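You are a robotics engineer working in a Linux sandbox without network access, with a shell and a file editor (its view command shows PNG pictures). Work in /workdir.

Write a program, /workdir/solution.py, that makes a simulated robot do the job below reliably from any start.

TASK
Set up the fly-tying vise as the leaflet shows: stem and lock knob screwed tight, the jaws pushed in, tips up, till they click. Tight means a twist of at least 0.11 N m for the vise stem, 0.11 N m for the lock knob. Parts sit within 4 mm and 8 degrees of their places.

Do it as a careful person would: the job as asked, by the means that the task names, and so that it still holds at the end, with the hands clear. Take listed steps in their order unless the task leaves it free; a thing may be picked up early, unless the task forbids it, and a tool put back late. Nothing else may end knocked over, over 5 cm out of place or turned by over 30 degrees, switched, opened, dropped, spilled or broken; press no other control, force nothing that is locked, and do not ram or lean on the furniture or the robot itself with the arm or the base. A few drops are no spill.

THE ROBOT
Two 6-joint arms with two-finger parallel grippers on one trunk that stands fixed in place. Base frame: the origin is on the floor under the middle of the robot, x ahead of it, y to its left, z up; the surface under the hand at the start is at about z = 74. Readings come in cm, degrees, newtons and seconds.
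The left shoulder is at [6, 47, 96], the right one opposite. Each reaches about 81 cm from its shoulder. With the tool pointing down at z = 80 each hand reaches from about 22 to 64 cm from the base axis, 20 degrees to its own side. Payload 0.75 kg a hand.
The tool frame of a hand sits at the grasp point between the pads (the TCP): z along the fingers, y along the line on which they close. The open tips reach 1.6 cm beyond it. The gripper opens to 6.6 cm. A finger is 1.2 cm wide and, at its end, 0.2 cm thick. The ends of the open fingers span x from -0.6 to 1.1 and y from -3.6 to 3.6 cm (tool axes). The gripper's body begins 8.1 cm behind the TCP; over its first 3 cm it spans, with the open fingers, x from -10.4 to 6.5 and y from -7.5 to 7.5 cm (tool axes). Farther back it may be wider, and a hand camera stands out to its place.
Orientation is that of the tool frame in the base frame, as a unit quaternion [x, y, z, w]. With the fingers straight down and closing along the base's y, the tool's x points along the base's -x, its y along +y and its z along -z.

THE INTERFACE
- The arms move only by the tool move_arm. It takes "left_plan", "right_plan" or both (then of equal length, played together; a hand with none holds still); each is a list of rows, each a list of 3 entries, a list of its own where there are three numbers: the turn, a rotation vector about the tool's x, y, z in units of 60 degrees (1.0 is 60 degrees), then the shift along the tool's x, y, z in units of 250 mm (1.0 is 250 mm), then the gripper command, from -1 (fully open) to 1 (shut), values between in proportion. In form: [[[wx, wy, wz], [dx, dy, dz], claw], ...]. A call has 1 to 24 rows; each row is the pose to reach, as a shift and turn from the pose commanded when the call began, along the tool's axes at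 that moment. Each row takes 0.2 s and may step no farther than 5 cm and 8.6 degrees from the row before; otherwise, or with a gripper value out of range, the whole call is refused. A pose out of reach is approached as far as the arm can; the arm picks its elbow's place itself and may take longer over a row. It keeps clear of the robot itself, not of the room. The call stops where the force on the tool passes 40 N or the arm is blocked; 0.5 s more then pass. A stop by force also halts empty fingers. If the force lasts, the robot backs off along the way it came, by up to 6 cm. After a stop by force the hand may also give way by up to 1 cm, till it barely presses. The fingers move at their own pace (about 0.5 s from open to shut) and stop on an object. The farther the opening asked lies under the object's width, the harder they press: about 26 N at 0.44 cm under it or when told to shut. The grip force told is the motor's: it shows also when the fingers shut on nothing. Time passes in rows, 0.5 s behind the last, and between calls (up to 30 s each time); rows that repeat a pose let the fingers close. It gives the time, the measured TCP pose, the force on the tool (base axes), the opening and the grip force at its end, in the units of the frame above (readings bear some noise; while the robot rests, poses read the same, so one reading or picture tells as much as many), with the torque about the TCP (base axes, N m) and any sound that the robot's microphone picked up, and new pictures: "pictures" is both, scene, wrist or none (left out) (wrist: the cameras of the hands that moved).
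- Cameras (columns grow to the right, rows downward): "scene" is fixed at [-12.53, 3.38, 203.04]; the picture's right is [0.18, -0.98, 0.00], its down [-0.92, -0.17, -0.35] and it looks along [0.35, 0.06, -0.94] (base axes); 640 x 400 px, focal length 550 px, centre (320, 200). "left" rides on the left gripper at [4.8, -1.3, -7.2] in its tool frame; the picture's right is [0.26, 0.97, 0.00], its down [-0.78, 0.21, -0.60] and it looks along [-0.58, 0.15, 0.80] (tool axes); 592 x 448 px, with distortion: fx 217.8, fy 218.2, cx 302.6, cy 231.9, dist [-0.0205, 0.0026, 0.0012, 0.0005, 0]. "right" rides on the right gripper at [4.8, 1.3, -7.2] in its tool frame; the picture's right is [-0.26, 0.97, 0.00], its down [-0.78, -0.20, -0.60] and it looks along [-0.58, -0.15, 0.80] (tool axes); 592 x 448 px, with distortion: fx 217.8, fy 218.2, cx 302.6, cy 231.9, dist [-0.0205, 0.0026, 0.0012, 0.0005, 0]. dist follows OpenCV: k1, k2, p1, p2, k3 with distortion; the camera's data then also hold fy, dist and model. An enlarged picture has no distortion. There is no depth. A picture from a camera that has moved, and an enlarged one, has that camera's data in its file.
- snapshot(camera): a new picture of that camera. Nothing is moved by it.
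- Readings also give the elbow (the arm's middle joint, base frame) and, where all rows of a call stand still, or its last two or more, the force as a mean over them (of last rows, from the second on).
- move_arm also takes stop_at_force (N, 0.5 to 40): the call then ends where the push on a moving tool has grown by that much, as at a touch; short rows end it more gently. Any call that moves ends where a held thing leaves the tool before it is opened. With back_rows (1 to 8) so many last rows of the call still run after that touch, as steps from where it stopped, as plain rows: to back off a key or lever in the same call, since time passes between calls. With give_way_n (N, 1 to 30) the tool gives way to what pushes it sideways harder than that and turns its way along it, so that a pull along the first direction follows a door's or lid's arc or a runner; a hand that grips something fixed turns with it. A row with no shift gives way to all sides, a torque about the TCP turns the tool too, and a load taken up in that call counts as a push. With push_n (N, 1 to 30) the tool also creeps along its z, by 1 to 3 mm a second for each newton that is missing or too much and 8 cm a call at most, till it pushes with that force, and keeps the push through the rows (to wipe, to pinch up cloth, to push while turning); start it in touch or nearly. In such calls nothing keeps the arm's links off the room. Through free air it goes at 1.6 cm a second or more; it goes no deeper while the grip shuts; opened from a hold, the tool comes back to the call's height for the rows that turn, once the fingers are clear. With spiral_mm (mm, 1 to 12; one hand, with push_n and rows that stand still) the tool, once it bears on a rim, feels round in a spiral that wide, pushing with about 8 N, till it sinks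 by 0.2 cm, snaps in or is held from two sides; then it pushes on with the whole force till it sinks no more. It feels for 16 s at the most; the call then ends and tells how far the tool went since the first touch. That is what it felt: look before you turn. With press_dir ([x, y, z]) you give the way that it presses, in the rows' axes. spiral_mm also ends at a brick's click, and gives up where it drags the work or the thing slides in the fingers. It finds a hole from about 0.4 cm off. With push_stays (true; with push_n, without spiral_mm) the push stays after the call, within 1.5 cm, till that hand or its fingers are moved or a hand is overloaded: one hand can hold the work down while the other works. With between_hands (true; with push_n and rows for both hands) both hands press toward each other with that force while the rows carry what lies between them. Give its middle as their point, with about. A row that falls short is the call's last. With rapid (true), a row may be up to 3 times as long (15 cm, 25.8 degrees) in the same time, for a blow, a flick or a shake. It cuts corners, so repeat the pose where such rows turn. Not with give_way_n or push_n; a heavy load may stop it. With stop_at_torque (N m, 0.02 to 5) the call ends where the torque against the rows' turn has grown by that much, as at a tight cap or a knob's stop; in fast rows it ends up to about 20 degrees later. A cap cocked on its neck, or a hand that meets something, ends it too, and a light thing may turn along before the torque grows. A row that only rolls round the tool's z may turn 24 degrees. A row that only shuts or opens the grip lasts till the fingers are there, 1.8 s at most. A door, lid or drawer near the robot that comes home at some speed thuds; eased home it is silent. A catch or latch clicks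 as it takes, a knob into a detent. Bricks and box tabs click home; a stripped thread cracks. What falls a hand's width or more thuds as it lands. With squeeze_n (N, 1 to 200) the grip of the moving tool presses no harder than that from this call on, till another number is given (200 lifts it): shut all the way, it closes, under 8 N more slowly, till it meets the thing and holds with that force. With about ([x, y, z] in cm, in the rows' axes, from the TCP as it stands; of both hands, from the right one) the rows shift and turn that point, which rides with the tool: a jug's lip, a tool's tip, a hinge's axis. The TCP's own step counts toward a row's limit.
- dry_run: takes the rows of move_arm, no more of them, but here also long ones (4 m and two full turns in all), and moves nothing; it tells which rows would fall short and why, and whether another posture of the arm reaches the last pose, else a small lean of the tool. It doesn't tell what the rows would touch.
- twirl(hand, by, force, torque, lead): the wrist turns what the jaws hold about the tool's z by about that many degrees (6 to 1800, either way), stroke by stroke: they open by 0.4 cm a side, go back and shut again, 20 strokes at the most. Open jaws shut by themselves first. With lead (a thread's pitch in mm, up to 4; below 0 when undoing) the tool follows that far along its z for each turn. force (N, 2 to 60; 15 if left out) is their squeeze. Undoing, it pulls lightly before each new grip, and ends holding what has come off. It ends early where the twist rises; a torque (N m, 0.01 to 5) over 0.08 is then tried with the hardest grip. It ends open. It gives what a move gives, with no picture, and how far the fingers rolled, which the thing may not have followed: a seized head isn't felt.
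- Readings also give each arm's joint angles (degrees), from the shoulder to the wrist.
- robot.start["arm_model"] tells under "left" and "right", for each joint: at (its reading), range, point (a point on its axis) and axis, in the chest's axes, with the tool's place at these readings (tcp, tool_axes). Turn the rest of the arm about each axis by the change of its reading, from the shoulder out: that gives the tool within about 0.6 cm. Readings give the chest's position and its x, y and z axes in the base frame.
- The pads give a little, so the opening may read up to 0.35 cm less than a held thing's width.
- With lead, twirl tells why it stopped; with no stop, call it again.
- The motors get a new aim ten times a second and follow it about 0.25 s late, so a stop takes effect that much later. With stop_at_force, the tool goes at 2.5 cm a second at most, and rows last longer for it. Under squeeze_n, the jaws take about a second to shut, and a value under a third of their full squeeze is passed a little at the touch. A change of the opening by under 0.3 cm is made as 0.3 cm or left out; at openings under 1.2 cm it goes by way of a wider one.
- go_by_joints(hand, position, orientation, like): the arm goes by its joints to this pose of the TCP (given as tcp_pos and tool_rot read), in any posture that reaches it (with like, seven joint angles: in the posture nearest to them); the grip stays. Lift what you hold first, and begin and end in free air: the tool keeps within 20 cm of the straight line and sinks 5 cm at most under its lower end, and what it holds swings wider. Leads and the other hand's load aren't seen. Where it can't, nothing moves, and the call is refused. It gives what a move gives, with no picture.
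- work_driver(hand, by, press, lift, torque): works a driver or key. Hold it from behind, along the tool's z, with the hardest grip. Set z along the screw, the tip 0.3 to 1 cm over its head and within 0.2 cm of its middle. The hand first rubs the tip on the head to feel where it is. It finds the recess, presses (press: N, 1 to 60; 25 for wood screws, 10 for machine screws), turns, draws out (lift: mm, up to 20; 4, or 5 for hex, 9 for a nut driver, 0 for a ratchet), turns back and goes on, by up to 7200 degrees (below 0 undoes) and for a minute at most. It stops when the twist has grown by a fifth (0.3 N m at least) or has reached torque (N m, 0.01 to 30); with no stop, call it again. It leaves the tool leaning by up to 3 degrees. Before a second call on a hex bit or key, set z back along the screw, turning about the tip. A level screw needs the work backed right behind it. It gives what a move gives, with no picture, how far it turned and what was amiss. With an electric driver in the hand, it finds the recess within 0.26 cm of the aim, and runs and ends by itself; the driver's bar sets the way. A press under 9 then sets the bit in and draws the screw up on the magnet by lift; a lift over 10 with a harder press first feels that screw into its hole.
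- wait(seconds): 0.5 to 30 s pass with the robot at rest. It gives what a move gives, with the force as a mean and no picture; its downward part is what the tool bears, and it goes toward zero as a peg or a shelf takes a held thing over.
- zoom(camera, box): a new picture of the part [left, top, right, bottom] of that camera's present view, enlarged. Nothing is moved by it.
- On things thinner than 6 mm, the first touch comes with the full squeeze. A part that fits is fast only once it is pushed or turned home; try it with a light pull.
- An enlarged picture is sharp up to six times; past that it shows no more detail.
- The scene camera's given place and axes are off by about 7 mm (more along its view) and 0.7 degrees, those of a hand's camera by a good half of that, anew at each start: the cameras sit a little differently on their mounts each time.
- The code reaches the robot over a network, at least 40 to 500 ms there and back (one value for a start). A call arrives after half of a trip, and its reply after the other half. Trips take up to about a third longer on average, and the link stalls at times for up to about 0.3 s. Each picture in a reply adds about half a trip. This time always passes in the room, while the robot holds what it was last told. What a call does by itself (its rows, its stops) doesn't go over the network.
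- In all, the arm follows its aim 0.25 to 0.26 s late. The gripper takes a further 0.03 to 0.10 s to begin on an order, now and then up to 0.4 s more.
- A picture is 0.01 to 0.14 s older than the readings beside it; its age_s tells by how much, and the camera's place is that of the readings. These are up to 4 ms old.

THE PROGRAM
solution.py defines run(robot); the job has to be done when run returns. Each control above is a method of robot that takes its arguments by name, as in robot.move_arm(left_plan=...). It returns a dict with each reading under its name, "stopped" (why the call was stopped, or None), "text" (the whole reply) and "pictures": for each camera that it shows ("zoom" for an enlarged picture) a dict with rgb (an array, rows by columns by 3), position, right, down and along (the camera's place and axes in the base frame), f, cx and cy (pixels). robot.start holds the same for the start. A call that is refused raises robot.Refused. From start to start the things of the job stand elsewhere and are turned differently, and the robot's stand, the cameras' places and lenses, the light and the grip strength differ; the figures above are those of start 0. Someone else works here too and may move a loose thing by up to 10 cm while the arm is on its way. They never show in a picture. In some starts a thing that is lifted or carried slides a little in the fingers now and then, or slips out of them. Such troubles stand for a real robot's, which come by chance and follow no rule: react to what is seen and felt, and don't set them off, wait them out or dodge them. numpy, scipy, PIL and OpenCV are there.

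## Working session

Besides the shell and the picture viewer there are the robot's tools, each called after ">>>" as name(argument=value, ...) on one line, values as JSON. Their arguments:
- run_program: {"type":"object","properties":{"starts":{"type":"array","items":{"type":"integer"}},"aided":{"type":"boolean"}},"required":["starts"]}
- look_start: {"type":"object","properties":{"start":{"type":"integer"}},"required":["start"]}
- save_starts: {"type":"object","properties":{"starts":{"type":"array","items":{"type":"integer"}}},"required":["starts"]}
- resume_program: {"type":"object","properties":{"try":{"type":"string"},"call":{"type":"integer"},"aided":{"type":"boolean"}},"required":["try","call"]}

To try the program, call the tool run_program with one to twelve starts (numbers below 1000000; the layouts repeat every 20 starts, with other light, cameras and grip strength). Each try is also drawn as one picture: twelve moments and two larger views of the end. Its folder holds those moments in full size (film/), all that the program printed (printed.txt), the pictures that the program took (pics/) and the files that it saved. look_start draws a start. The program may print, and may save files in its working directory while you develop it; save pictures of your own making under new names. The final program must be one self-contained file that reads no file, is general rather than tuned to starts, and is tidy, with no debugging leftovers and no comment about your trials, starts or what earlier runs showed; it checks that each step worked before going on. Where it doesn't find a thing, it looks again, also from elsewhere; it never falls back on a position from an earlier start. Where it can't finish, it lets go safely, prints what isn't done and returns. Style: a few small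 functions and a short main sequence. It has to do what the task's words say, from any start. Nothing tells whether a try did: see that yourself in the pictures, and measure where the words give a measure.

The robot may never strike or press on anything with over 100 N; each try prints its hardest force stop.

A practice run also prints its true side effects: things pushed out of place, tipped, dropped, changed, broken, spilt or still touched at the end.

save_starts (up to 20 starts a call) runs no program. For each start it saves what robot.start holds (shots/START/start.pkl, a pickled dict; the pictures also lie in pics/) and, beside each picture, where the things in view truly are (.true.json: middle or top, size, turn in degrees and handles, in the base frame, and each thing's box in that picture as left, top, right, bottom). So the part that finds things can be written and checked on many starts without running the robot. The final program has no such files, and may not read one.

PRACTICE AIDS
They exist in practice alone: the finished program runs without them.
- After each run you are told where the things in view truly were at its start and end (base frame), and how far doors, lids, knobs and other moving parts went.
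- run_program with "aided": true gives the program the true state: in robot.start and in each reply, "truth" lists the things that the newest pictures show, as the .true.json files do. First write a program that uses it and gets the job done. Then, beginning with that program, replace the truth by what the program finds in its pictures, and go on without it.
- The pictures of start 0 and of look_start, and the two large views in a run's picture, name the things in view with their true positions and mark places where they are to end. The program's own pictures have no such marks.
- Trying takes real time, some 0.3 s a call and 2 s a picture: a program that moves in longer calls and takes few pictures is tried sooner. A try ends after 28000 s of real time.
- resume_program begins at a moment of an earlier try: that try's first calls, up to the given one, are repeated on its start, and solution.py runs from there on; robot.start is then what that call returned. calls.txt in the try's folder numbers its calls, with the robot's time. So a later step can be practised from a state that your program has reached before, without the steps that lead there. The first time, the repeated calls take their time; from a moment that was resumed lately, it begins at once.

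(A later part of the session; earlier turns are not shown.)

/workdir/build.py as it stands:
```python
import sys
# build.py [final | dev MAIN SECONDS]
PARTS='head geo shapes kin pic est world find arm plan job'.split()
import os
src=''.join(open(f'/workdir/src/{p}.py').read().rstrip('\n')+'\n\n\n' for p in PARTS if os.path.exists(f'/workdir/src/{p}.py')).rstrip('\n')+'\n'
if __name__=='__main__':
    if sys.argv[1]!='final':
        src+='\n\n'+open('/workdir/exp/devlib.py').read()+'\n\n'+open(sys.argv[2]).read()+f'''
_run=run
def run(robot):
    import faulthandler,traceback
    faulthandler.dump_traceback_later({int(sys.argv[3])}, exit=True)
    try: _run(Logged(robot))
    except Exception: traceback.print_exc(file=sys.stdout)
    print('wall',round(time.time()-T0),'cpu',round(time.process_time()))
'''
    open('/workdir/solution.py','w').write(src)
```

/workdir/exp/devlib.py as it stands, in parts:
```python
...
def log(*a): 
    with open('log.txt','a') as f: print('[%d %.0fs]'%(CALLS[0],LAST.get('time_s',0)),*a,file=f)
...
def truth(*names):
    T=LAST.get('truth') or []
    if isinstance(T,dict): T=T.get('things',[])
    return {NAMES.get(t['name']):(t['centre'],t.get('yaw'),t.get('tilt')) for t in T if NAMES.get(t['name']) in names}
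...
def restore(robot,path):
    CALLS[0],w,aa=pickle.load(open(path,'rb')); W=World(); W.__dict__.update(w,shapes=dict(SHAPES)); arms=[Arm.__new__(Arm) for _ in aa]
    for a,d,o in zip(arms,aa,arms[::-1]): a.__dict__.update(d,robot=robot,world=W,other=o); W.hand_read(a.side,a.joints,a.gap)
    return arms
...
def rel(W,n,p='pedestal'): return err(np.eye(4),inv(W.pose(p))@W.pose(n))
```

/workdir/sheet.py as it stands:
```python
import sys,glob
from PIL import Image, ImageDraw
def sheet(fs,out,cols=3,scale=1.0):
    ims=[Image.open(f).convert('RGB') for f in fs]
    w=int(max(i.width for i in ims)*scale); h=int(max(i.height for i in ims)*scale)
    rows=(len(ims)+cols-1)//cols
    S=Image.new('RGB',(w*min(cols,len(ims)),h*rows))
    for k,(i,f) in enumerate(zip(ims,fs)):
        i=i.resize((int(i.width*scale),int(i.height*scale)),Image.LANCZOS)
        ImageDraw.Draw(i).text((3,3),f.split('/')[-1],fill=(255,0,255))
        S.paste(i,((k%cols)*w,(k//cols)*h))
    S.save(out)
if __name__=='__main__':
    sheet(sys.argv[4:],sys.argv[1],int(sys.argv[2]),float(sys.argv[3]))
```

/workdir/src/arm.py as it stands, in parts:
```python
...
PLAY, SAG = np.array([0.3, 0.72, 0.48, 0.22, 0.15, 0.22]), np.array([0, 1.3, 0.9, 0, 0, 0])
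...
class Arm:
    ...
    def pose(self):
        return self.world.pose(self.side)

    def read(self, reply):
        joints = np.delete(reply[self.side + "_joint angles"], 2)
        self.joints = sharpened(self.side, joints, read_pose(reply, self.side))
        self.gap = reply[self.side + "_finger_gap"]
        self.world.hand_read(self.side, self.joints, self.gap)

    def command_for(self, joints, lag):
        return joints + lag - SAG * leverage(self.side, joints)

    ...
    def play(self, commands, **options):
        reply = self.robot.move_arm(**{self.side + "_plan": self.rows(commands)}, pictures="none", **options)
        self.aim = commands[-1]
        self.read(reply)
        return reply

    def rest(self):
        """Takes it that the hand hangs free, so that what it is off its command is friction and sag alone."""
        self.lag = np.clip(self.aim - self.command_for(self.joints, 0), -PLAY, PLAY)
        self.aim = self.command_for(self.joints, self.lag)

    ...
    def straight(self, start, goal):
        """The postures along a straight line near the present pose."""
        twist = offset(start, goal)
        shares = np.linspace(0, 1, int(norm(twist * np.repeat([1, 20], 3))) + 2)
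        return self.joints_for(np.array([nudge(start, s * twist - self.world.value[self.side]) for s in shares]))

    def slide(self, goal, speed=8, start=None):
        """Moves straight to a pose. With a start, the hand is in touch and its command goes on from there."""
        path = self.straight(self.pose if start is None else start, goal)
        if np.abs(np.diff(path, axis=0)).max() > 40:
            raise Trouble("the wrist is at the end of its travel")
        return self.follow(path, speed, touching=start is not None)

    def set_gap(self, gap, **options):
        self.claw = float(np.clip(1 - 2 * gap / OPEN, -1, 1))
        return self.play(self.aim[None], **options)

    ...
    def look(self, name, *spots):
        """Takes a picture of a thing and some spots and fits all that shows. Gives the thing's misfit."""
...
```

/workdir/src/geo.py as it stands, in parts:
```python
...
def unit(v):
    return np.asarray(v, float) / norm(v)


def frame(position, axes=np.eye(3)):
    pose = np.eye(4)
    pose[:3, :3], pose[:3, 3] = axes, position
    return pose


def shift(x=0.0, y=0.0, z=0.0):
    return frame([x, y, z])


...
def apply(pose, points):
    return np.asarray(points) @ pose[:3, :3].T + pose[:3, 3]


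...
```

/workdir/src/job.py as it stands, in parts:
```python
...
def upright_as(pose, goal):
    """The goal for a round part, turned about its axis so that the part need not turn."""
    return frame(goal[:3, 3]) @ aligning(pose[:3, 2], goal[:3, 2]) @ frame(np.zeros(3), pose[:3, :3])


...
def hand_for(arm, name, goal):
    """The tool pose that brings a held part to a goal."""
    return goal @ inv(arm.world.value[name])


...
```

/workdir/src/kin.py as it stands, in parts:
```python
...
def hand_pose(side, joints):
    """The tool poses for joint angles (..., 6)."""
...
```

>>> run_program(starts=[6,17])

```text
start 6: the program ran to its end; ended at 255 s after 128 calls; force stops 0; side effects: none; picture: runs/010_start6/film.png
truly, at the start (base frame, cm): vise pedestal middle [37.7, 10.6, 75.4], turned -14.0 degrees; clippings dish middle [38.5, 37.8, 75.8], turned -104.0 degrees; spacer sleeve middle [42.3, -7.4, 78.0], turned 61.0 degrees; bobbin cradle middle [32.3, 37.6, 77.2], turned -104.0 degrees; rotary head middle [35.9, -11.3, 75.9], turned 75.0 degrees; vise stem middle [43.0, -19.5, 83.8], turned -90.0 degrees; lock knob middle [36.6, -21.1, 75.5], turned 7.0 degrees; vise jaws middle [44.0, 34.0, 77.2], turned 67.0 degrees; vise stem board middle [39.0, -14.5, 75.0], turned -90.0 degrees; leaflet middle [63.3, 4.3, 87.3], turned -90.0 degrees; vise jaws board middle [38.3, 36.0, 74.9], turned -104.0 degrees
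truly, at the end (base frame, cm): vise pedestal middle [37.7, 10.6, 75.4], turned -14.0 degrees; clippings dish middle [38.5, 37.8, 75.8], turned -104.0 degrees; spacer sleeve middle [42.3, -7.4, 78.0], turned 61.0 degrees; bobbin cradle middle [32.3, 37.6, 77.2], turned -104.0 degrees; rotary head middle [35.9, -11.3, 75.9], turned 75.0 degrees; vise stem middle [43.0, -19.5, 83.8], turned -90.0 degrees; lock knob middle [36.6, -21.1, 75.5], turned 7.0 degrees; vise jaws middle [44.0, 34.0, 77.2], turned 67.0 degrees; leaflet middle [63.3, 4.3, 87.3], turned -90.0 degrees; vise jaws board middle [38.3, 36.0, 74.9], turned -104.0 degrees; vise stem board middle [39.0, -14.5, 75.0], turned -90.0 degrees
wall 115 cpu 1

start 17: the program ran to its end; ended at 268 s after 128 calls; force stops 0; side effects: none; picture: runs/010_start17/film.png
truly, at the start (base frame, cm): vise pedestal middle [36.3, 16.0, 75.4], turned -178.0 degrees; clippings dish middle [53.7, 48.2, 75.0], turned 66.0 degrees; spacer sleeve middle [44.9, 4.7, 78.0], turned -106.0 degrees; bobbin cradle middle [34.9, 43.8, 76.9], turned -171.0 degrees; rotary head middle [36.0, 0.1, 75.9], turned 69.0 degrees; vise stem middle [42.7, -8.4, 83.8], turned -93.0 degrees; lock knob middle [37.5, -10.9, 75.5], turned -93.0 degrees; vise jaws middle [44.0, 41.8, 77.2], turned 77.0 degrees; vise stem board middle [38.9, -3.2, 75.0], turned -93.0 degrees; vise jaws board middle [38.0, 42.9, 74.9], turned -95.0 degrees; leaflet middle [66.0, 11.9, 87.3], turned -76.0 degrees
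truly, at the end (base frame, cm): vise pedestal middle [36.3, 16.0, 75.4], turned -178.0 degrees; clippings dish middle [53.7, 48.2, 75.0], turned 66.0 degrees; spacer sleeve middle [44.9, 4.7, 78.0], turned -106.0 degrees; bobbin cradle middle [34.9, 43.8, 76.9], turned -171.0 degrees; rotary head middle [36.0, 0.1, 75.9], turned 69.0 degrees; vise stem middle [42.7, -8.4, 83.8], turned -93.0 degrees; lock knob middle [37.5, -10.9, 75.5], turned -93.0 degrees; vise jaws middle [44.0, 41.8, 77.2], turned 77.0 degrees; vise stem board middle [38.9, -3.2, 75.0], turned -93.0 degrees; leaflet middle [66.0, 11.9, 87.3], turned -76.0 degrees; vise jaws board middle [38.0, 42.9, 74.9], turned -95.0 degrees
wall 120 cpu 1
```

```bash
cd /workdir; cat > t_fine.py <<'E'
exec(open('/workdir/dev1.py').read())
for run in sys.argv[1:]:
    D=pickle.load(open(run+'/fine.pkl','rb'))
    for side in ('right','left'):
        d=[x for x in D if x[0]==side]; q0=d[0][3]; c0=d[0][2]
        print(run,side,q0)
        if run==sys.argv[1]:
            for x in d:
                if x[1]=='stair': print('  ',(x[4][-1]-c0)/PLAY,x[5]-q0,(x[4][-1]-x[5]))
        for tag in ('dither1','dither2','slow'):
            e=np.array([x[4][-1]-x[5] for x in d if x[1]==tag]); print(tag,'mean',e.mean(0),'sd',e.std(0))
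            if tag=='slow': 
                s=np.array([np.sign(x[5]-x[3])*(np.abs(x[5]-x[3])>.03) for x in d if x[1]==tag])
                for j in range(6): print('    ',j,'up',e[s[:,j]>0,j],'down',e[s[:,j]<0,j])
E
python3 t_fine.py runs/010_start6 runs/010_start17
```

```text
runs/010_start6 right [58.42 26.92 75.79 -1.19 22.56  1.2 ]
   [0.3 0.3 0.3 0.3 0.3 0.3] [ 0.02  0.43 -0.27 -0.2  -0.02  0.01] [ 0.32 -0.94 -0.72  0.45 -0.09 -0.16]
   [0.6 0.6 0.6 0.6 0.6 0.6] [ 0.09  0.64 -0.37  0.92  0.13 -0.78] [ 0.34 -0.93 -0.49 -0.61 -0.19  0.69]
   [0.9 0.9 0.9 0.9 0.9 0.9] [ 0.18  0.86 -0.44 -0.01  0.2   0.  ] [ 0.34 -0.94 -0.27  0.39 -0.22 -0.03]
   [1.2 1.2 1.2 1.2 1.2 1.2] [ 0.2   1.22 -0.42  0.89  0.49 -0.4 ] [ 0.4  -1.08 -0.14 -0.45 -0.46  0.44]
   [1.5 1.5 1.5 1.5 1.5 1.5] [ 0.33  1.48 -0.38  0.51  0.2  -0.48] [ 0.37 -1.13 -0.04 -0.   -0.13  0.59]
   [1.8 1.8 1.8 1.8 1.8 1.8] [ 0.45  1.66 -0.38  0.5   0.32  0.11] [ 0.34 -1.09  0.11  0.08 -0.2   0.06]
   [2.1 2.1 2.1 2.1 2.1 2.1] [ 0.5   1.89 -0.37  0.72  0.52  0.02] [ 0.38 -1.1   0.24 -0.08 -0.36  0.22]
   [2.4 2.4 2.4 2.4 2.4 2.4] [ 0.57  2.15 -0.41  0.9   0.51  0.02] [ 0.4  -1.15  0.42 -0.2  -0.3   0.29]
   [2.1 2.1 2.1 2.1 2.1 2.1] [ 0.58  2.16 -0.42  1.1   0.89 -0.2 ] [ 0.29 -1.38  0.29 -0.46 -0.72  0.44]
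   [1.8 1.8 1.8 1.8 1.8 1.8] [ 0.6   2.19 -0.42  0.21  0.4   0.32] [ 0.19 -1.61  0.14  0.36 -0.28 -0.14]
   [1.5 1.5 1.5 1.5 1.5 1.5] [ 0.63  2.16 -0.38  0.62  0.72 -0.19] [ 0.07 -1.8  -0.04 -0.11 -0.64  0.3 ]
   [1.2 1.2 1.2 1.2 1.2 1.2] [ 0.64  2.17 -0.39  0.52  0.62 -0.39] [-0.03 -2.03 -0.17 -0.08 -0.59  0.43]
   [0.9 0.9 0.9 0.9 0.9 0.9] [ 0.63  2.18 -0.43  0.8   0.28 -0.59] [-0.11 -2.25 -0.28 -0.42 -0.3   0.57]
   [0.6 0.6 0.6 0.6 0.6 0.6] [ 0.62  2.13 -0.6   0.31  0.31 -0.29] [-0.19 -2.42 -0.25  0.   -0.37  0.2 ]
   [0.3 0.3 0.3 0.3 0.3 0.3] [ 0.64  2.15 -0.79 -0.29  0.52  0.01] [-0.3  -2.66 -0.21  0.53 -0.63 -0.17]
   [0. 0. 0. 0. 0. 0.] [ 0.5   1.9  -0.84  0.21  0.37 -0.49] [-0.25 -2.63 -0.3  -0.03 -0.52  0.27]
   [-0.3 -0.3 -0.3 -0.3 -0.3 -0.3] [ 0.5   1.77 -0.91 -0.18  0.39 -0.17] [-0.34 -2.72 -0.37  0.3  -0.59 -0.11]
   [-0.6 -0.6 -0.6 -0.6 -0.6 -0.6] [ 0.5   1.31 -1.05 -0.89  0.08  0.12] [-0.44 -2.46 -0.38  0.94 -0.32 -0.47]
   [-0.9 -0.9 -0.9 -0.9 -0.9 -0.9] [ 0.38  1.22 -1.23 -0.3   0.09 -0.4 ] [-0.4  -2.59 -0.34  0.28 -0.38 -0.02]
   [-1.2 -1.2 -1.2 -1.2 -1.2 -1.2] [ 0.17  0.94 -1.26 -0.4   0.09 -0.59] [-0.28 -2.53 -0.45  0.31 -0.42  0.11]
   [-1.5 -1.5 -1.5 -1.5 -1.5 -1.5] [ 0.16  0.78 -1.38 -1.    0.21 -0.1 ] [-0.36 -2.58 -0.48  0.85 -0.59 -0.45]
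   [-1.8 -1.8 -1.8 -1.8 -1.8 -1.8] [ 0.01  0.51 -1.47 -0.49  0.17 -0.69] [-0.3  -2.53 -0.54  0.28 -0.59  0.07]
   [-2.1 -2.1 -2.1 -2.1 -2.1 -2.1] [-0.1   0.14 -1.69 -0.18 -0.19 -1.28] [-0.28 -2.38 -0.46 -0.1  -0.28  0.6 ]
   [-2.4 -2.4 -2.4 -2.4 -2.4 -2.4] [-0.1  -0.05 -1.73 -1.08 -0.11 -0.49] [-0.38 -2.4  -0.56  0.74 -0.4  -0.26]
   [-2.1 -2.1 -2.1 -2.1 -2.1 -2.1] [-0.19 -0.09 -1.73  0.6  -0.12 -1.7 ] [-0.19 -2.15 -0.42 -0.88 -0.34  1.01]
   [-1.8 -1.8 -1.8 -1.8 -1.8 -1.8] [-0.23 -0.14 -1.71  0.11 -0.5  -1.28] [-0.06 -1.88 -0.29 -0.33  0.08  0.66]
   [-1.5 -1.5 -1.5 -1.5 -1.5 -1.5] [-0.24 -0.1  -1.74 -0.29  0.17 -0.69] [ 0.04 -1.71 -0.12  0.14 -0.55  0.14]
   [-1.2 -1.2 -1.2 -1.2 -1.2 -1.2] [-0.25 -0.12 -1.55 -0.41 -0.33 -0.7 ] [ 0.14 -1.47 -0.17  0.32  0.    0.22]
   [-0.9 -0.9 -0.9 -0.9 -0.9 -0.9] [-0.25 -0.13 -1.43 -0.4  -0.42 -0.61] [ 0.23 -1.24 -0.14  0.38  0.13  0.19]
   [-0.6 -0.6 -0.6 -0.6 -0.6 -0.6] [-0.23 -0.14 -1.   -0.52 -0.5  -0.21] [ 0.3  -1.02 -0.43  0.56  0.26 -0.15]
   [-0.3 -0.3 -0.3 -0.3 -0.3 -0.3] [-0.19 -0.01 -1.    0.3   0.   -0.7 ] [ 0.35 -0.93 -0.28 -0.18 -0.2   0.41]
   [0. 0. 0. 0. 0. 0.] [-0.04  0.1  -0.95 -0.1  -0.24 -0.49] [ 0.29 -0.82 -0.19  0.28  0.09  0.27]
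   [0.3 0.3 0.3 0.3 0.3 0.3] [ 0.12  0.36 -0.93  0.21  0.08 -0.3 ] [ 0.22 -0.86 -0.06  0.04 -0.19  0.15]
   [0.6 0.6 0.6 0.6 0.6 0.6] [ 0.12  0.64 -0.71  0.42 -0.1  -0.48] [ 0.31 -0.93 -0.14 -0.11  0.04  0.39]
   [0.9 0.9 0.9 0.9 0.9 0.9] [ 0.11  0.86 -0.7   0.42  0.31 -0.48] [ 0.41 -0.93 -0.01 -0.04 -0.33  0.45]
   [1.2 1.2 1.2 1.2 1.2 1.2] [ 0.19  1.06 -0.7   0.72  0.5  -0.48] [ 0.42 -0.92  0.14 -0.27 -0.47  0.52]
dither1 mean [-0.09 -1.71 -0.39  0.02 -0.14  0.27] sd [0.1  0.11 0.1  0.52 0.19 0.42]
dither2 mean [ 0.02 -1.65 -0.38  0.29 -0.2   0.07] sd [0.12 0.28 0.24 0.51 0.18 0.42]
slow mean [ 0.01 -1.62 -0.37  0.02 -0.06  0.3 ] sd [0.28 0.76 0.35 0.5  0.21 0.5 ]
     0 up [0.27 0.02 0.27 0.32 0.21] down [-0.32 -0.26 -0.39 -0.29]
     1 up [-0.98 -0.96 -0.92 -0.75 -0.75] down [-2.4  -2.07 -2.53 -2.36 -2.5 ]
     2 up [ 0.07 -0.31  0.23 -0.07 -0.33 -0.49] down [-0.81 -0.93 -0.46 -0.61]
     3 up [-0.27 -1.01 -0.1  -0.31] down [ 0.38  0.8   0.41 -0.18 -0.03  0.55]
     4 up [ 0.19 -0.34 -0.07 -0.37] down [-0.1  -0.22 -0.16  0.14  0.22]
     5 up [ 0.77  0.12  0.13  0.62 -0.44] down [-0.51  1.25  0.31  0.37  0.38]
runs/010_start6 left [46.06 18.7  73.23 -0.2  78.46  1.03]
   [0.3 0.3 0.3 0.3 0.3 0.3] [-0.01  0.22 -0.22 -0.01 -0.33 -0.01] [ 0.23 -0.5  -0.68  0.11  0.28 -0.14]
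   [0.6 0.6 0.6 0.6 0.6 0.6] [ 0.02  0.37 -0.18  0.1  -0.32 -0.11] [ 0.29 -0.43 -0.58  0.06  0.31  0.02]
   [0.9 0.9 0.9 0.9 0.9 0.9] [ 0.01  0.6  -0.22  0.19 -0.11 -0.11] [ 0.39 -0.45 -0.4   0.04  0.15  0.09]
   [1.2 1.2 1.2 1.2 1.2 1.2] [ 0.06  0.77 -0.19  0.21 -0.12 -0.13] [ 0.43 -0.4  -0.28  0.08  0.2   0.17]
   [1.5 1.5 1.5 1.5 1.5 1.5] [ 0.15  0.99 -0.03  0.22 -0.22 -0.11] [ 0.43 -0.41 -0.29  0.14  0.34  0.22]
   [1.8 1.8 1.8 1.8 1.8 1.8] [ 0.31  1.53 -0.04  0.21  0.25 -0.12] [ 0.36 -0.73 -0.14  0.22 -0.08  0.29]
   [2.1 2.1 2.1 2.1 2.1 2.1] [ 0.33  1.93 -0.01  0.22  0.39 -0.1 ] [ 0.43 -0.91 -0.03  0.27 -0.18  0.35]
   [2.4 2.4 2.4 2.4 2.4 2.4] [ 0.39  1.95  0.29  0.21 -0.03 -0.12] [ 0.46 -0.72 -0.18  0.34  0.29  0.43]
   [2.1 2.1 2.1 2.1 2.1 2.1] [ 0.44  1.98  0.27  0.22  0.26 -0.11] [ 0.32 -0.96 -0.31  0.27 -0.04  0.35]
   [1.8 1.8 1.8 1.8 1.8 1.8] [ 0.45  2.01  0.24  0.22  0.35 -0.11] [ 0.22 -1.21 -0.42  0.2  -0.18  0.29]
   [1.5 1.5 1.5 1.5 1.5 1.5] [ 0.45  2.    0.25  0.23  0.26 -0.11] [ 0.13 -1.41 -0.58  0.13 -0.13  0.22]
   [1.2 1.2 1.2 1.2 1.2 1.2] [ 0.44  1.96  0.25  0.41  0.21 -0.12] [ 0.05 -1.59 -0.72 -0.11 -0.13  0.16]
   [0.9 0.9 0.9 0.9 0.9 0.9] [ 0.44  1.95  0.19  0.22  0.18 -0.11] [-0.04 -1.8  -0.8   0.01 -0.14  0.09]
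   [0.6 0.6 0.6 0.6 0.6 0.6] [ 0.44  1.84  0.12  0.23  0.04 -0.11] [-0.13 -1.9  -0.88 -0.07 -0.05  0.02]
   [0.3 0.3 0.3 0.3 0.3 0.3] [ 0.43  1.64 -0.11  0.23  0.16 -0.22] [-0.21 -1.92 -0.8  -0.13 -0.22  0.06]
   [0. 0. 0. 0. 0. 0.] [ 0.29  1.51 -0.32  0.23  0.18 -0.41] [-0.16 -2.01 -0.72 -0.2  -0.28  0.19]
   [-0.3 -0.3 -0.3 -0.3 -0.3 -0.3] [ 0.27  1.24 -0.45  0.23  0.05 -0.63] [-0.23 -1.95 -0.74 -0.27 -0.19  0.34]
   [-0.6 -0.6 -0.6 -0.6 -0.6 -0.6] [ 0.25  0.95 -0.41 -0.27 -0.33 -0.6 ] [-0.3  -1.88 -0.92  0.17  0.14  0.25]
   [-0.9 -0.9 -0.9 -0.9 -0.9 -0.9] [ 0.23  0.84 -0.51 -0.29 -0.14 -0.6 ] [-0.37 -1.99 -0.96  0.12 -0.09  0.18]
   [-1.2 -1.2 -1.2 -1.2 -1.2 -1.2] [ 0.09  0.5  -0.69 -0.29 -0.28 -0.61] [-0.32 -1.87 -0.93  0.06 -0.    0.12]
   [-1.5 -1.5 -1.5 -1.5 -1.5 -1.5] [-0.07  0.21 -0.68 -0.3  -0.48 -0.91] [-0.26 -1.78 -1.09 -0.    0.16  0.36]
   [-1.8 -1.8 -1.8 -1.8 -1.8 -1.8] [-0.1  -0.1  -0.7  -0.31 -0.61 -0.92] [-0.31 -1.7  -1.21 -0.06  0.24  0.3 ]
   [-2.1 -2.1 -2.1 -2.1 -2.1 -2.1] [-0.18 -0.24 -0.9  -0.31 -0.61 -0.91] [-0.32 -1.77 -1.16 -0.12  0.2   0.23]
   [-2.4 -2.4 -2.4 -2.4 -2.4 -2.4] [-0.34 -0.35 -1.27 -0.28 -0.41 -0.9 ] [-0.25 -1.88 -0.93 -0.22 -0.05  0.16]
   [-2.1 -2.1 -2.1 -2.1 -2.1 -2.1] [-0.37 -0.43 -1.29 -0.3  -0.73 -0.93] [-0.13 -1.57 -0.76 -0.13  0.31  0.25]
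   [-1.8 -1.8 -1.8 -1.8 -1.8 -1.8] [-0.39 -0.46 -1.27 -0.3  -0.6  -0.93] [-0.02 -1.33 -0.64 -0.07  0.23  0.32]
   [-1.5 -1.5 -1.5 -1.5 -1.5 -1.5] [-0.39 -0.47 -1.23 -0.3  -0.64 -0.93] [ 0.07 -1.1  -0.54 -0.    0.31  0.38]
   [-1.2 -1.2 -1.2 -1.2 -1.2 -1.2] [-0.4  -0.49 -0.98 -0.11 -0.59 -0.92] [ 0.17 -0.88 -0.64 -0.12  0.31  0.44]
   [-0.9 -0.9 -0.9 -0.9 -0.9 -0.9] [-0.4  -0.48 -0.72 -0.21 -0.74 -0.92] [ 0.26 -0.67 -0.75  0.04  0.5   0.5 ]
   [-0.6 -0.6 -0.6 -0.6 -0.6 -0.6] [-0.43 -0.5  -0.44 -0.11 -0.73 -0.92] [ 0.38 -0.43 -0.9   0.01  0.54  0.56]
   [-0.3 -0.3 -0.3 -0.3 -0.3 -0.3] [-0.39 -0.46 -0.42 -0.12 -0.34 -0.93] [ 0.43 -0.25 -0.77  0.09  0.2   0.64]
   [ 0.  0.  0. -0.  0.  0.] [-0.36 -0.23 -0.42 -0.1  -0.19 -0.82] [ 0.49 -0.26 -0.62  0.13  0.09  0.6 ]
   [0.3 0.3 0.3 0.3 0.3 0.3] [-0.22  0.16 -0.42 -0.11 -0.23 -0.6 ] [ 0.44 -0.44 -0.48  0.21  0.18  0.45]
   [0.6 0.6 0.6 0.6 0.6 0.6] [-0.11  0.31 -0.38 -0.11 -0.18 -0.34] [ 0.42 -0.37 -0.38  0.27  0.17  0.26]
   [0.9 0.9 0.9 0.9 0.9 0.9] [-0.05  0.36  0.   -0.09 -0.32 -0.32] [ 0.44 -0.21 -0.62  0.31  0.36  0.3 ]
   [1.2 1.2 1.2 1.2 1.2 1.2] [-0.    0.64  0.11  0.39 -0.41 -0.32] [ 0.49 -0.27 -0.58 -0.1   0.49  0.37]
dither1 mean [ 0.04 -1.15 -0.62 -0.02  0.12  0.28] sd [0.12 0.1  0.09 0.05 0.12 0.09]
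dither2 mean [ 0.09 -1.18 -0.65  0.09  0.25  0.41] sd [0.08 0.14 0.18 0.06 0.17 0.13]
slow mean [-0.   -1.16 -0.68  0.04  0.21  0.37] sd [0.29 0.68 0.38 0.16 0.24 0.13]
     0 up [0.42 0.47 0.37] down [-0.28 -0.27 -0.29 -0.16 -0.11]
     1 up [-0.21 -0.22 -0.45] down [-1.88 -1.99 -1.66 -1.71 -1.63 -1.31]
     2 up [-0.95 -0.08 -1.34 -0.37 -0.66] down [-0.09 -0.84 -0.94]
     3 up [ 0.03  0.25 -0.09  0.34 -0.22] down [-0.14  0.1 ]
     4 up [ 0.32 -0.13  0.71  0.2 ] down [0.02 0.37 0.2  0.2  0.33]
     5 up [0.48 0.5  0.33 0.49] down [0.13 0.23 0.41 0.45]
runs/010_start17 right [58.48 26.89 75.72 -1.09 22.68  1.01]
dither1 mean [-0.11 -1.77 -0.47 -0.09 -0.05  0.21] sd [0.08 0.14 0.24 0.27 0.2  0.24]
dither2 mean [ 0.07 -1.74 -0.54  0.42  0.01 -0.22] sd [0.08 0.13 0.27 0.19 0.21 0.21]
slow mean [ 0.08 -1.76 -0.34 -0.23 -0.05  0.26] sd [0.28 0.72 0.28 0.27 0.18 0.41]
     0 up [0.33 0.08 0.35 0.38 0.35 0.32] down [-0.24 -0.31 -0.24]
     1 up [-1.15 -0.88 -0.96] down [-2.54 -2.22 -2.59 -2.46 -2.53]
     2 up [-0.08  0.02  0.15 -0.44] down [-0.78 -0.64 -0.35 -0.4 ]
     3 up [-0.56 -0.2  -0.39 -0.51  0.09 -0.31] down [ 0.27 -0.2   0.04]
     4 up [-0.01 -0.05 -0.16 -0.25 -0.08] down [-0.27 -0.09  0.3  -0.16  0.24]
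     5 up [ 0.69 -0.47  0.75  0.65 -0.29  0.12] down [ 0.4   0.58 -0.02  0.21]
runs/010_start17 left [46.15 18.55 73.65  0.11 78.16  1.04]
dither1 mean [ 0.02 -1.35 -0.27 -0.05  0.25  0.48] sd [0.11 0.15 0.14 0.1  0.18 0.1 ]
dither2 mean [ 0.13 -1.37  0.01 -0.06  0.2   0.56] sd [0.08 0.12 0.23 0.11 0.09 0.13]
slow mean [-0.01 -1.45 -0.08  0.    0.22  0.38] sd [0.28 0.69 0.37 0.16 0.19 0.21]
     0 up [0.42 0.44 0.32] down [-0.32 -0.24 -0.15 -0.16 -0.25 -0.15]
     1 up [-0.64 -0.56 -0.91] down [-2.24 -0.47 -2.07 -2.04 -2.18 -1.83]
     2 up [0.37 0.4  0.  ] down [-0.41 -0.22 -0.14 -0.19]
     3 up [ 0.21  0.02 -0.18  0.27 -0.1 ] down [ 0.06 -0.32  0.  ]
     4 up [ 0.21 -0.14  0.32  0.35  0.05] down [0.38 0.1  0.53 0.34 0.07]
     5 up [0.67 0.73 0.4  0.58] down [0.06 0.2  0.36 0.31 0.14]
```

```bash
cd /workdir; python3 - <<'E'
p='/workdir/src/arm.py'; s=open(p).read()
s=s.replace('''    def set_gap(self''','''    def settle(self, goal):
        """Comes to rest at a near pose with a dying shake, which leaves each joint in the middle of its friction."""
        joints = self.straight(self.pose, goal)[-1]
        shake = np.r_[np.linspace(1.7, 0.7, 10) * np.resize([1, -1], 10), 0]
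        self.play(self.command_for(joints, shake[:, None] * PLAY))
        self.lag = np.clip(self.aim - self.command_for(self.joints, 0), -PLAY, PLAY) / 3
        self.aim = self.command_for(self.joints, self.lag)

    def press(self, direction, newtons, **options):
        """Lets the robot creep in a direction (base frame) until it pushes that hard."""
        ends = hand_pose(self.side, self.straight(self.pose, frame(direction) @ self.pose))
        way = unit((inv(ends[0]) @ ends[-1])[:3, 3]).tolist()
        reply = self.play(np.tile(self.aim, (options.pop("rows", 3), 1)), push_n=newtons, press_dir=way, **options)
        self.aim = self.command_for(self.joints, self.lag)
        return reply

    def set_gap(self''')
open(p,'w').write(s)
E
cat > exp/stem2.py <<'E'
def run(robot):
    arms=restore(robot,'/workdir/runs/009_start6/ck_hover.pkl'); L,R=arms; W=L.world
    hover=lambda z,x=0,y=0:hand_for(R,'stem',upright_as(W.pose('stem'),W.pose('pedestal')@shift(x,y,z)))
    boss=apply(W.pose('pedestal'),[[0,0,2.8],[0,0,0]])
    for k in range(6):
        a=k*2.1+k//3; 
        R.slide(hover(3.5),4); R.settle(hover(3.2,.25*np.cos(a),.25*np.sin(a))); log('hover',rel(W,'stem'),.25*np.cos(a),.25*np.sin(a))
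        r=R.press(-Z,6,spiral_mm=4); log('spiral',rel(W,'stem'),r['right_contact_force'])
        L.look('stem',boss); log('   seen',rel(W,'stem'),truth('stem'))
    for k in range(10):
        R.slide(hover(3.4),4); R.settle(hover(3.1)); log('hover',rel(W,'stem'))
        R.slide(hover(2.0),2,R.pose); log('   tap',rel(W,'stem')); R.rest()
E
python3 build.py dev exp/stem2.py 500; sed -n 40,44p runs/009_start6/calls.txt
```

```text
40 68.2 s zoom
41 69.1 s zoom
42 70.7 s move_arm
43 72.2 s move_arm
44 72.3 s zoom
```

>>> resume_program(try="runs/009_start6", call=42, aided=true)

```text
start 6: the program ran to its end; ended at 235 s after 54 calls; force stops 0; side effects: vise stem is still touched; picture: runs/011_start6/film.png
truly, at the start (base frame, cm): vise pedestal middle [37.7, 10.6, 75.4], turned -14.0 degrees; clippings dish middle [38.5, 37.8, 75.8], turned -104.0 degrees; spacer sleeve middle [42.3, -7.4, 78.0], turned 61.0 degrees; bobbin cradle middle [32.3, 37.6, 77.2], turned -104.0 degrees; rotary head middle [35.9, -11.3, 75.9], turned 75.0 degrees; vise stem middle [43.0, -19.5, 83.8], turned -90.0 degrees; lock knob middle [36.6, -21.1, 75.5], turned 7.0 degrees; vise jaws middle [44.0, 34.0, 77.2], turned 67.0 degrees; vise stem board middle [39.0, -14.5, 75.0], turned -90.0 degrees; leaflet middle [63.3, 4.3, 87.3], turned -90.0 degrees; vise jaws board middle [38.3, 36.0, 74.9], turned -104.0 degrees
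truly, at the end (base frame, cm): vise pedestal middle [37.7, 10.6, 75.4], turned -13.0 degrees; clippings dish middle [38.5, 37.8, 75.8], turned -104.0 degrees; spacer sleeve middle [42.4, -7.5, 78.0], turned 67.0 degrees; bobbin cradle middle [32.3, 37.6, 77.2], turned -104.0 degrees; rotary head middle [35.9, -11.4, 75.9], turned 85.0 degrees; vise stem middle [41.7, 8.0, 85.8], turned -83.0 degrees; lock knob middle [36.6, -21.1, 75.5], turned 7.0 degrees; vise jaws middle [44.0, 34.0, 77.2], turned 67.0 degrees; vise jaws board middle [38.3, 36.0, 74.9], turned -104.0 degrees; leaflet middle [63.3, 4.3, 87.3], turned -90.0 degrees; vise stem board middle [39.0, -14.5, 75.0], turned -90.0 degrees
wall 176 cpu 5
```

```bash
cd /workdir; cat runs/011_start6/log.txt | cut -c1-330
```

```text
[44 75s] hover [   0.09    0.06    3.24    0.14   -0.06 -164.87] 0.25 0.0
[45 94s]    ! move_arm None ['the right tool went since the first touch: [0.26, -0.06, -0.16]']
[45 94s] spiral [  -0.45   -0.57    2.65   -1.24   -3.38 -164.84] [2.2, 3.4, 5.3]
[46 94s] look left stem {'stem': 0.49, 'pedestal': 0.1, 'stem board': 0.06, 'head': 0.32, 'sleeve': -0.25, 'knob': 0.04} moved [-0.09  0.03 -0.    0.02 -0.01  0.21]
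[46 94s]    seen [  -0.45   -0.57    2.64   -1.22   -3.39 -164.84] {'stem': ([42.0, 9.3, 85.6], -87.0, 6)}
[48 99s] hover [   0.2     0.54    2.41    0.27    1.12 -164.52] -0.1262115261499644 0.21580234166221843
[49 110s]    ! move_arm None ['the right tool went since the first touch: [0.73, -0.92, 0.37]']
[49 110s] spiral [  -0.87    1.14    2.84   -0.94   -0.15 -162.86] [1.8, 4.2, 6.4]
[50 110s] look left stem {'stem': 0.54, 'pedestal': 0.1, 'stem board': 0.08, 'head': 0.3, 'sleeve': 1.22, 'knob': -0.04} moved [-0.03 -0.01 -0.    0.01  0.01  0.1 ]
[50 110s]    seen [  -0.87    1.14    2.83   -0.92   -0.15 -162.86] {'stem': ([42.0, 7.7, 85.8], -86.0, 8)}
[52 115s] hover [   0.22   -0.04    2.79    0.19    0.81 -162.82] -0.12256520533517486 -0.21789394310339705
[53 133s]    ! move_arm None ['the right tool went since the first touch: [0.08, -0.45, -0.18]']
[53 133s] spiral [  -0.05   -0.02    2.44   -0.27   -1.71 -162.65] [0.7, 1.6, 5.8]
[54 133s] look left stem {'stem': 0.43, 'pedestal': 0.09, 'stem board': 0.09, 'head': 0.3, 'knob': 0.09} moved [ 0.17 -0.    0.15 -0.21  0.1   0.54]
[54 133s]    seen [  -0.08    0.01    2.17   -0.98   -1.86 -162.67] {'stem': ([41.6, 8.6, 85.5], -86.0, 10)}
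[56 138s] hover [  -0.05    0.67    2.34    0.15    1.09 -162.6 ] 0.13151937934527613 0.2126091551571412
[57 149s]    ! move_arm stopped in row 3 (right hand): it sank and bears again, or is held from two sides; the commanded pose is now the measured one ['the right tool went since the first touch: [-0.43, -0.39, -0.63]', 'stopped in row 3 (right hand): it sank and bears again, or is held from two sides; the commanded pose is now t
[57 149s] spiral [  -0.11    1.46    1.84   -0.94    6.55 -161.19] [0.6, -0.2, 0.5]
[58 149s] look left stem {'stem': 0.64, 'pedestal': 0.09, 'stem board': 0.15, 'head': 0.31, 'sleeve': 0.25, 'knob': -0.11} moved [-0.02  0.   -0.01 -0.01  0.    0.02]
[58 149s]    seen [  -0.11    1.46    1.84   -0.94    6.56 -161.18] {'stem': ([41.3, 7.6, 85.2], -83.0, 16)}
[60 155s] hover [  -0.28    0.09    2.88   -0.16    0.6  -161.25] -0.24992326050880162 0.006193856363339441
[61 162s]    ! move_arm stopped in row 3 (right hand): it sank and bears again, or is held from two sides; the commanded pose is now the measured one ['the right tool went since the first touch: [0.31, -0.35, -0.56]', 'stopped in row 3 (right hand): it sank and bears again, or is held from two sides; the commanded pose is now th
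[61 162s] spiral [  -0.97    0.83    1.92   -0.14    7.28 -161.98] [0.2, 0.6, -0.1]
[62 162s] look left stem {'stem': 0.64, 'pedestal': 0.09, 'stem board': 0.12, 'head': 0.34, 'sleeve': 0.09, 'knob': -0.05} moved [-0.    0.01 -0.01 -0.02 -0.   -0.02]
[62 162s]    seen [  -0.97    0.83    1.92   -0.16    7.29 -161.97] {'stem': ([42.3, 8.0, 85.2], -84.0, 19)}
[64 167s] hover [   0.19   -0.12    2.86    0.11    0.06 -162.18] 0.12082618968825147 -0.21886304367210713
[65 173s]    ! move_arm stopped in row 3 (right hand): it sank and bears again, or is held from two sides; the commanded pose is now the measured one ['the right tool went since the first touch: [0.01, 0.15, -0.87]', 'stopped in row 3 (right hand): it sank and bears again, or is held from two sides; the commanded pose is now the
[65 173s] spiral [  -0.16   -0.85    0.29   -1.25   -2.69 -162.93] [-0.2, -1.0, 0.8]
[66 173s] look left stem {'stem': 0.66, 'pedestal': 0.1, 'stem board': 0.15, 'head': 0.31, 'knob': -0.06} moved [ 0.   -0.01 -0.01  0.02  0.    0.  ]
[66 173s]    seen [  -0.16   -0.84    0.29   -1.25   -2.69 -162.94] {'stem': ([41.7, 8.6, 83.3], -83.0, 30)}
[68 179s] hover [   0.17    0.2     2.75    0.6     0.37 -162.77]
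[69 180s]    tap [  -0.04   -0.03    2.39    0.1     0.01 -162.91]
[71 185s] hover [   0.16   -0.01    3.19   -0.3    -0.26 -162.67]
[72 186s]    tap [  -0.14   -0.12    2.33   -0.25   -0.2  -162.71]
[74 190s] hover [  -0.14   -0.11    3.24   -0.27   -0.57 -162.99]
[75 192s]    tap [  -0.14   -0.01    2.38   -0.31    0.02 -163.17]
[77 197s] hover [   0.1    -0.11    3.23    0.03   -0.07 -162.92]
[78 199s]    tap [  -0.13   -0.1     2.45   -0.55   -0.55 -163.05]
[80 203s] hover [  -0.12   -0.2     3.68   -0.28   -0.51 -163.03]
[81 205s]    tap [  -0.17   -0.11    2.63   -0.64   -0.61 -163.26]
[83 210s] hover [   0.06    0.02    2.71    0.03   -0.03 -163.32]
[84 211s]    tap [  -0.16   -0.11    2.64   -0.32   -0.73 -163.48]
[86 216s] hover [   0.03    0.      3.13   -0.49    0.33 -163.48]
[87 217s]    tap [   0.08   -0.      2.27    0.33    0.   -163.79]
[89 222s] hover [  -0.01   -0.08    3.18   -0.3    -0.2  -163.33]
[90 224s]    tap [  -0.19   -0.25    2.81   -0.45   -0.89 -163.67]
[92 228s] hover [   0.32    0.04    2.95    0.45    0.14 -163.19]
[93 229s]    tap [  -0.21   -0.12    2.48   -0.41   -0.09 -163.42]
[95 234s] hover [   0.21    0.08    2.88    0.22    0.38 -163.43]
[96 235s]    tap [  -0.28   -0.16    2.73   -0.46   -0.52 -163.55]
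```

```bash
cd /workdir; python3 sheet.py v/a.png 2 1 runs/009_start17/L042_r_stem.jpg runs/009_start17/L043_l_stem.jpg runs/009_start6/L044_r_stem.jpg runs/009_start6/L045_l_stem.jpg
```

```text
(no output)
```

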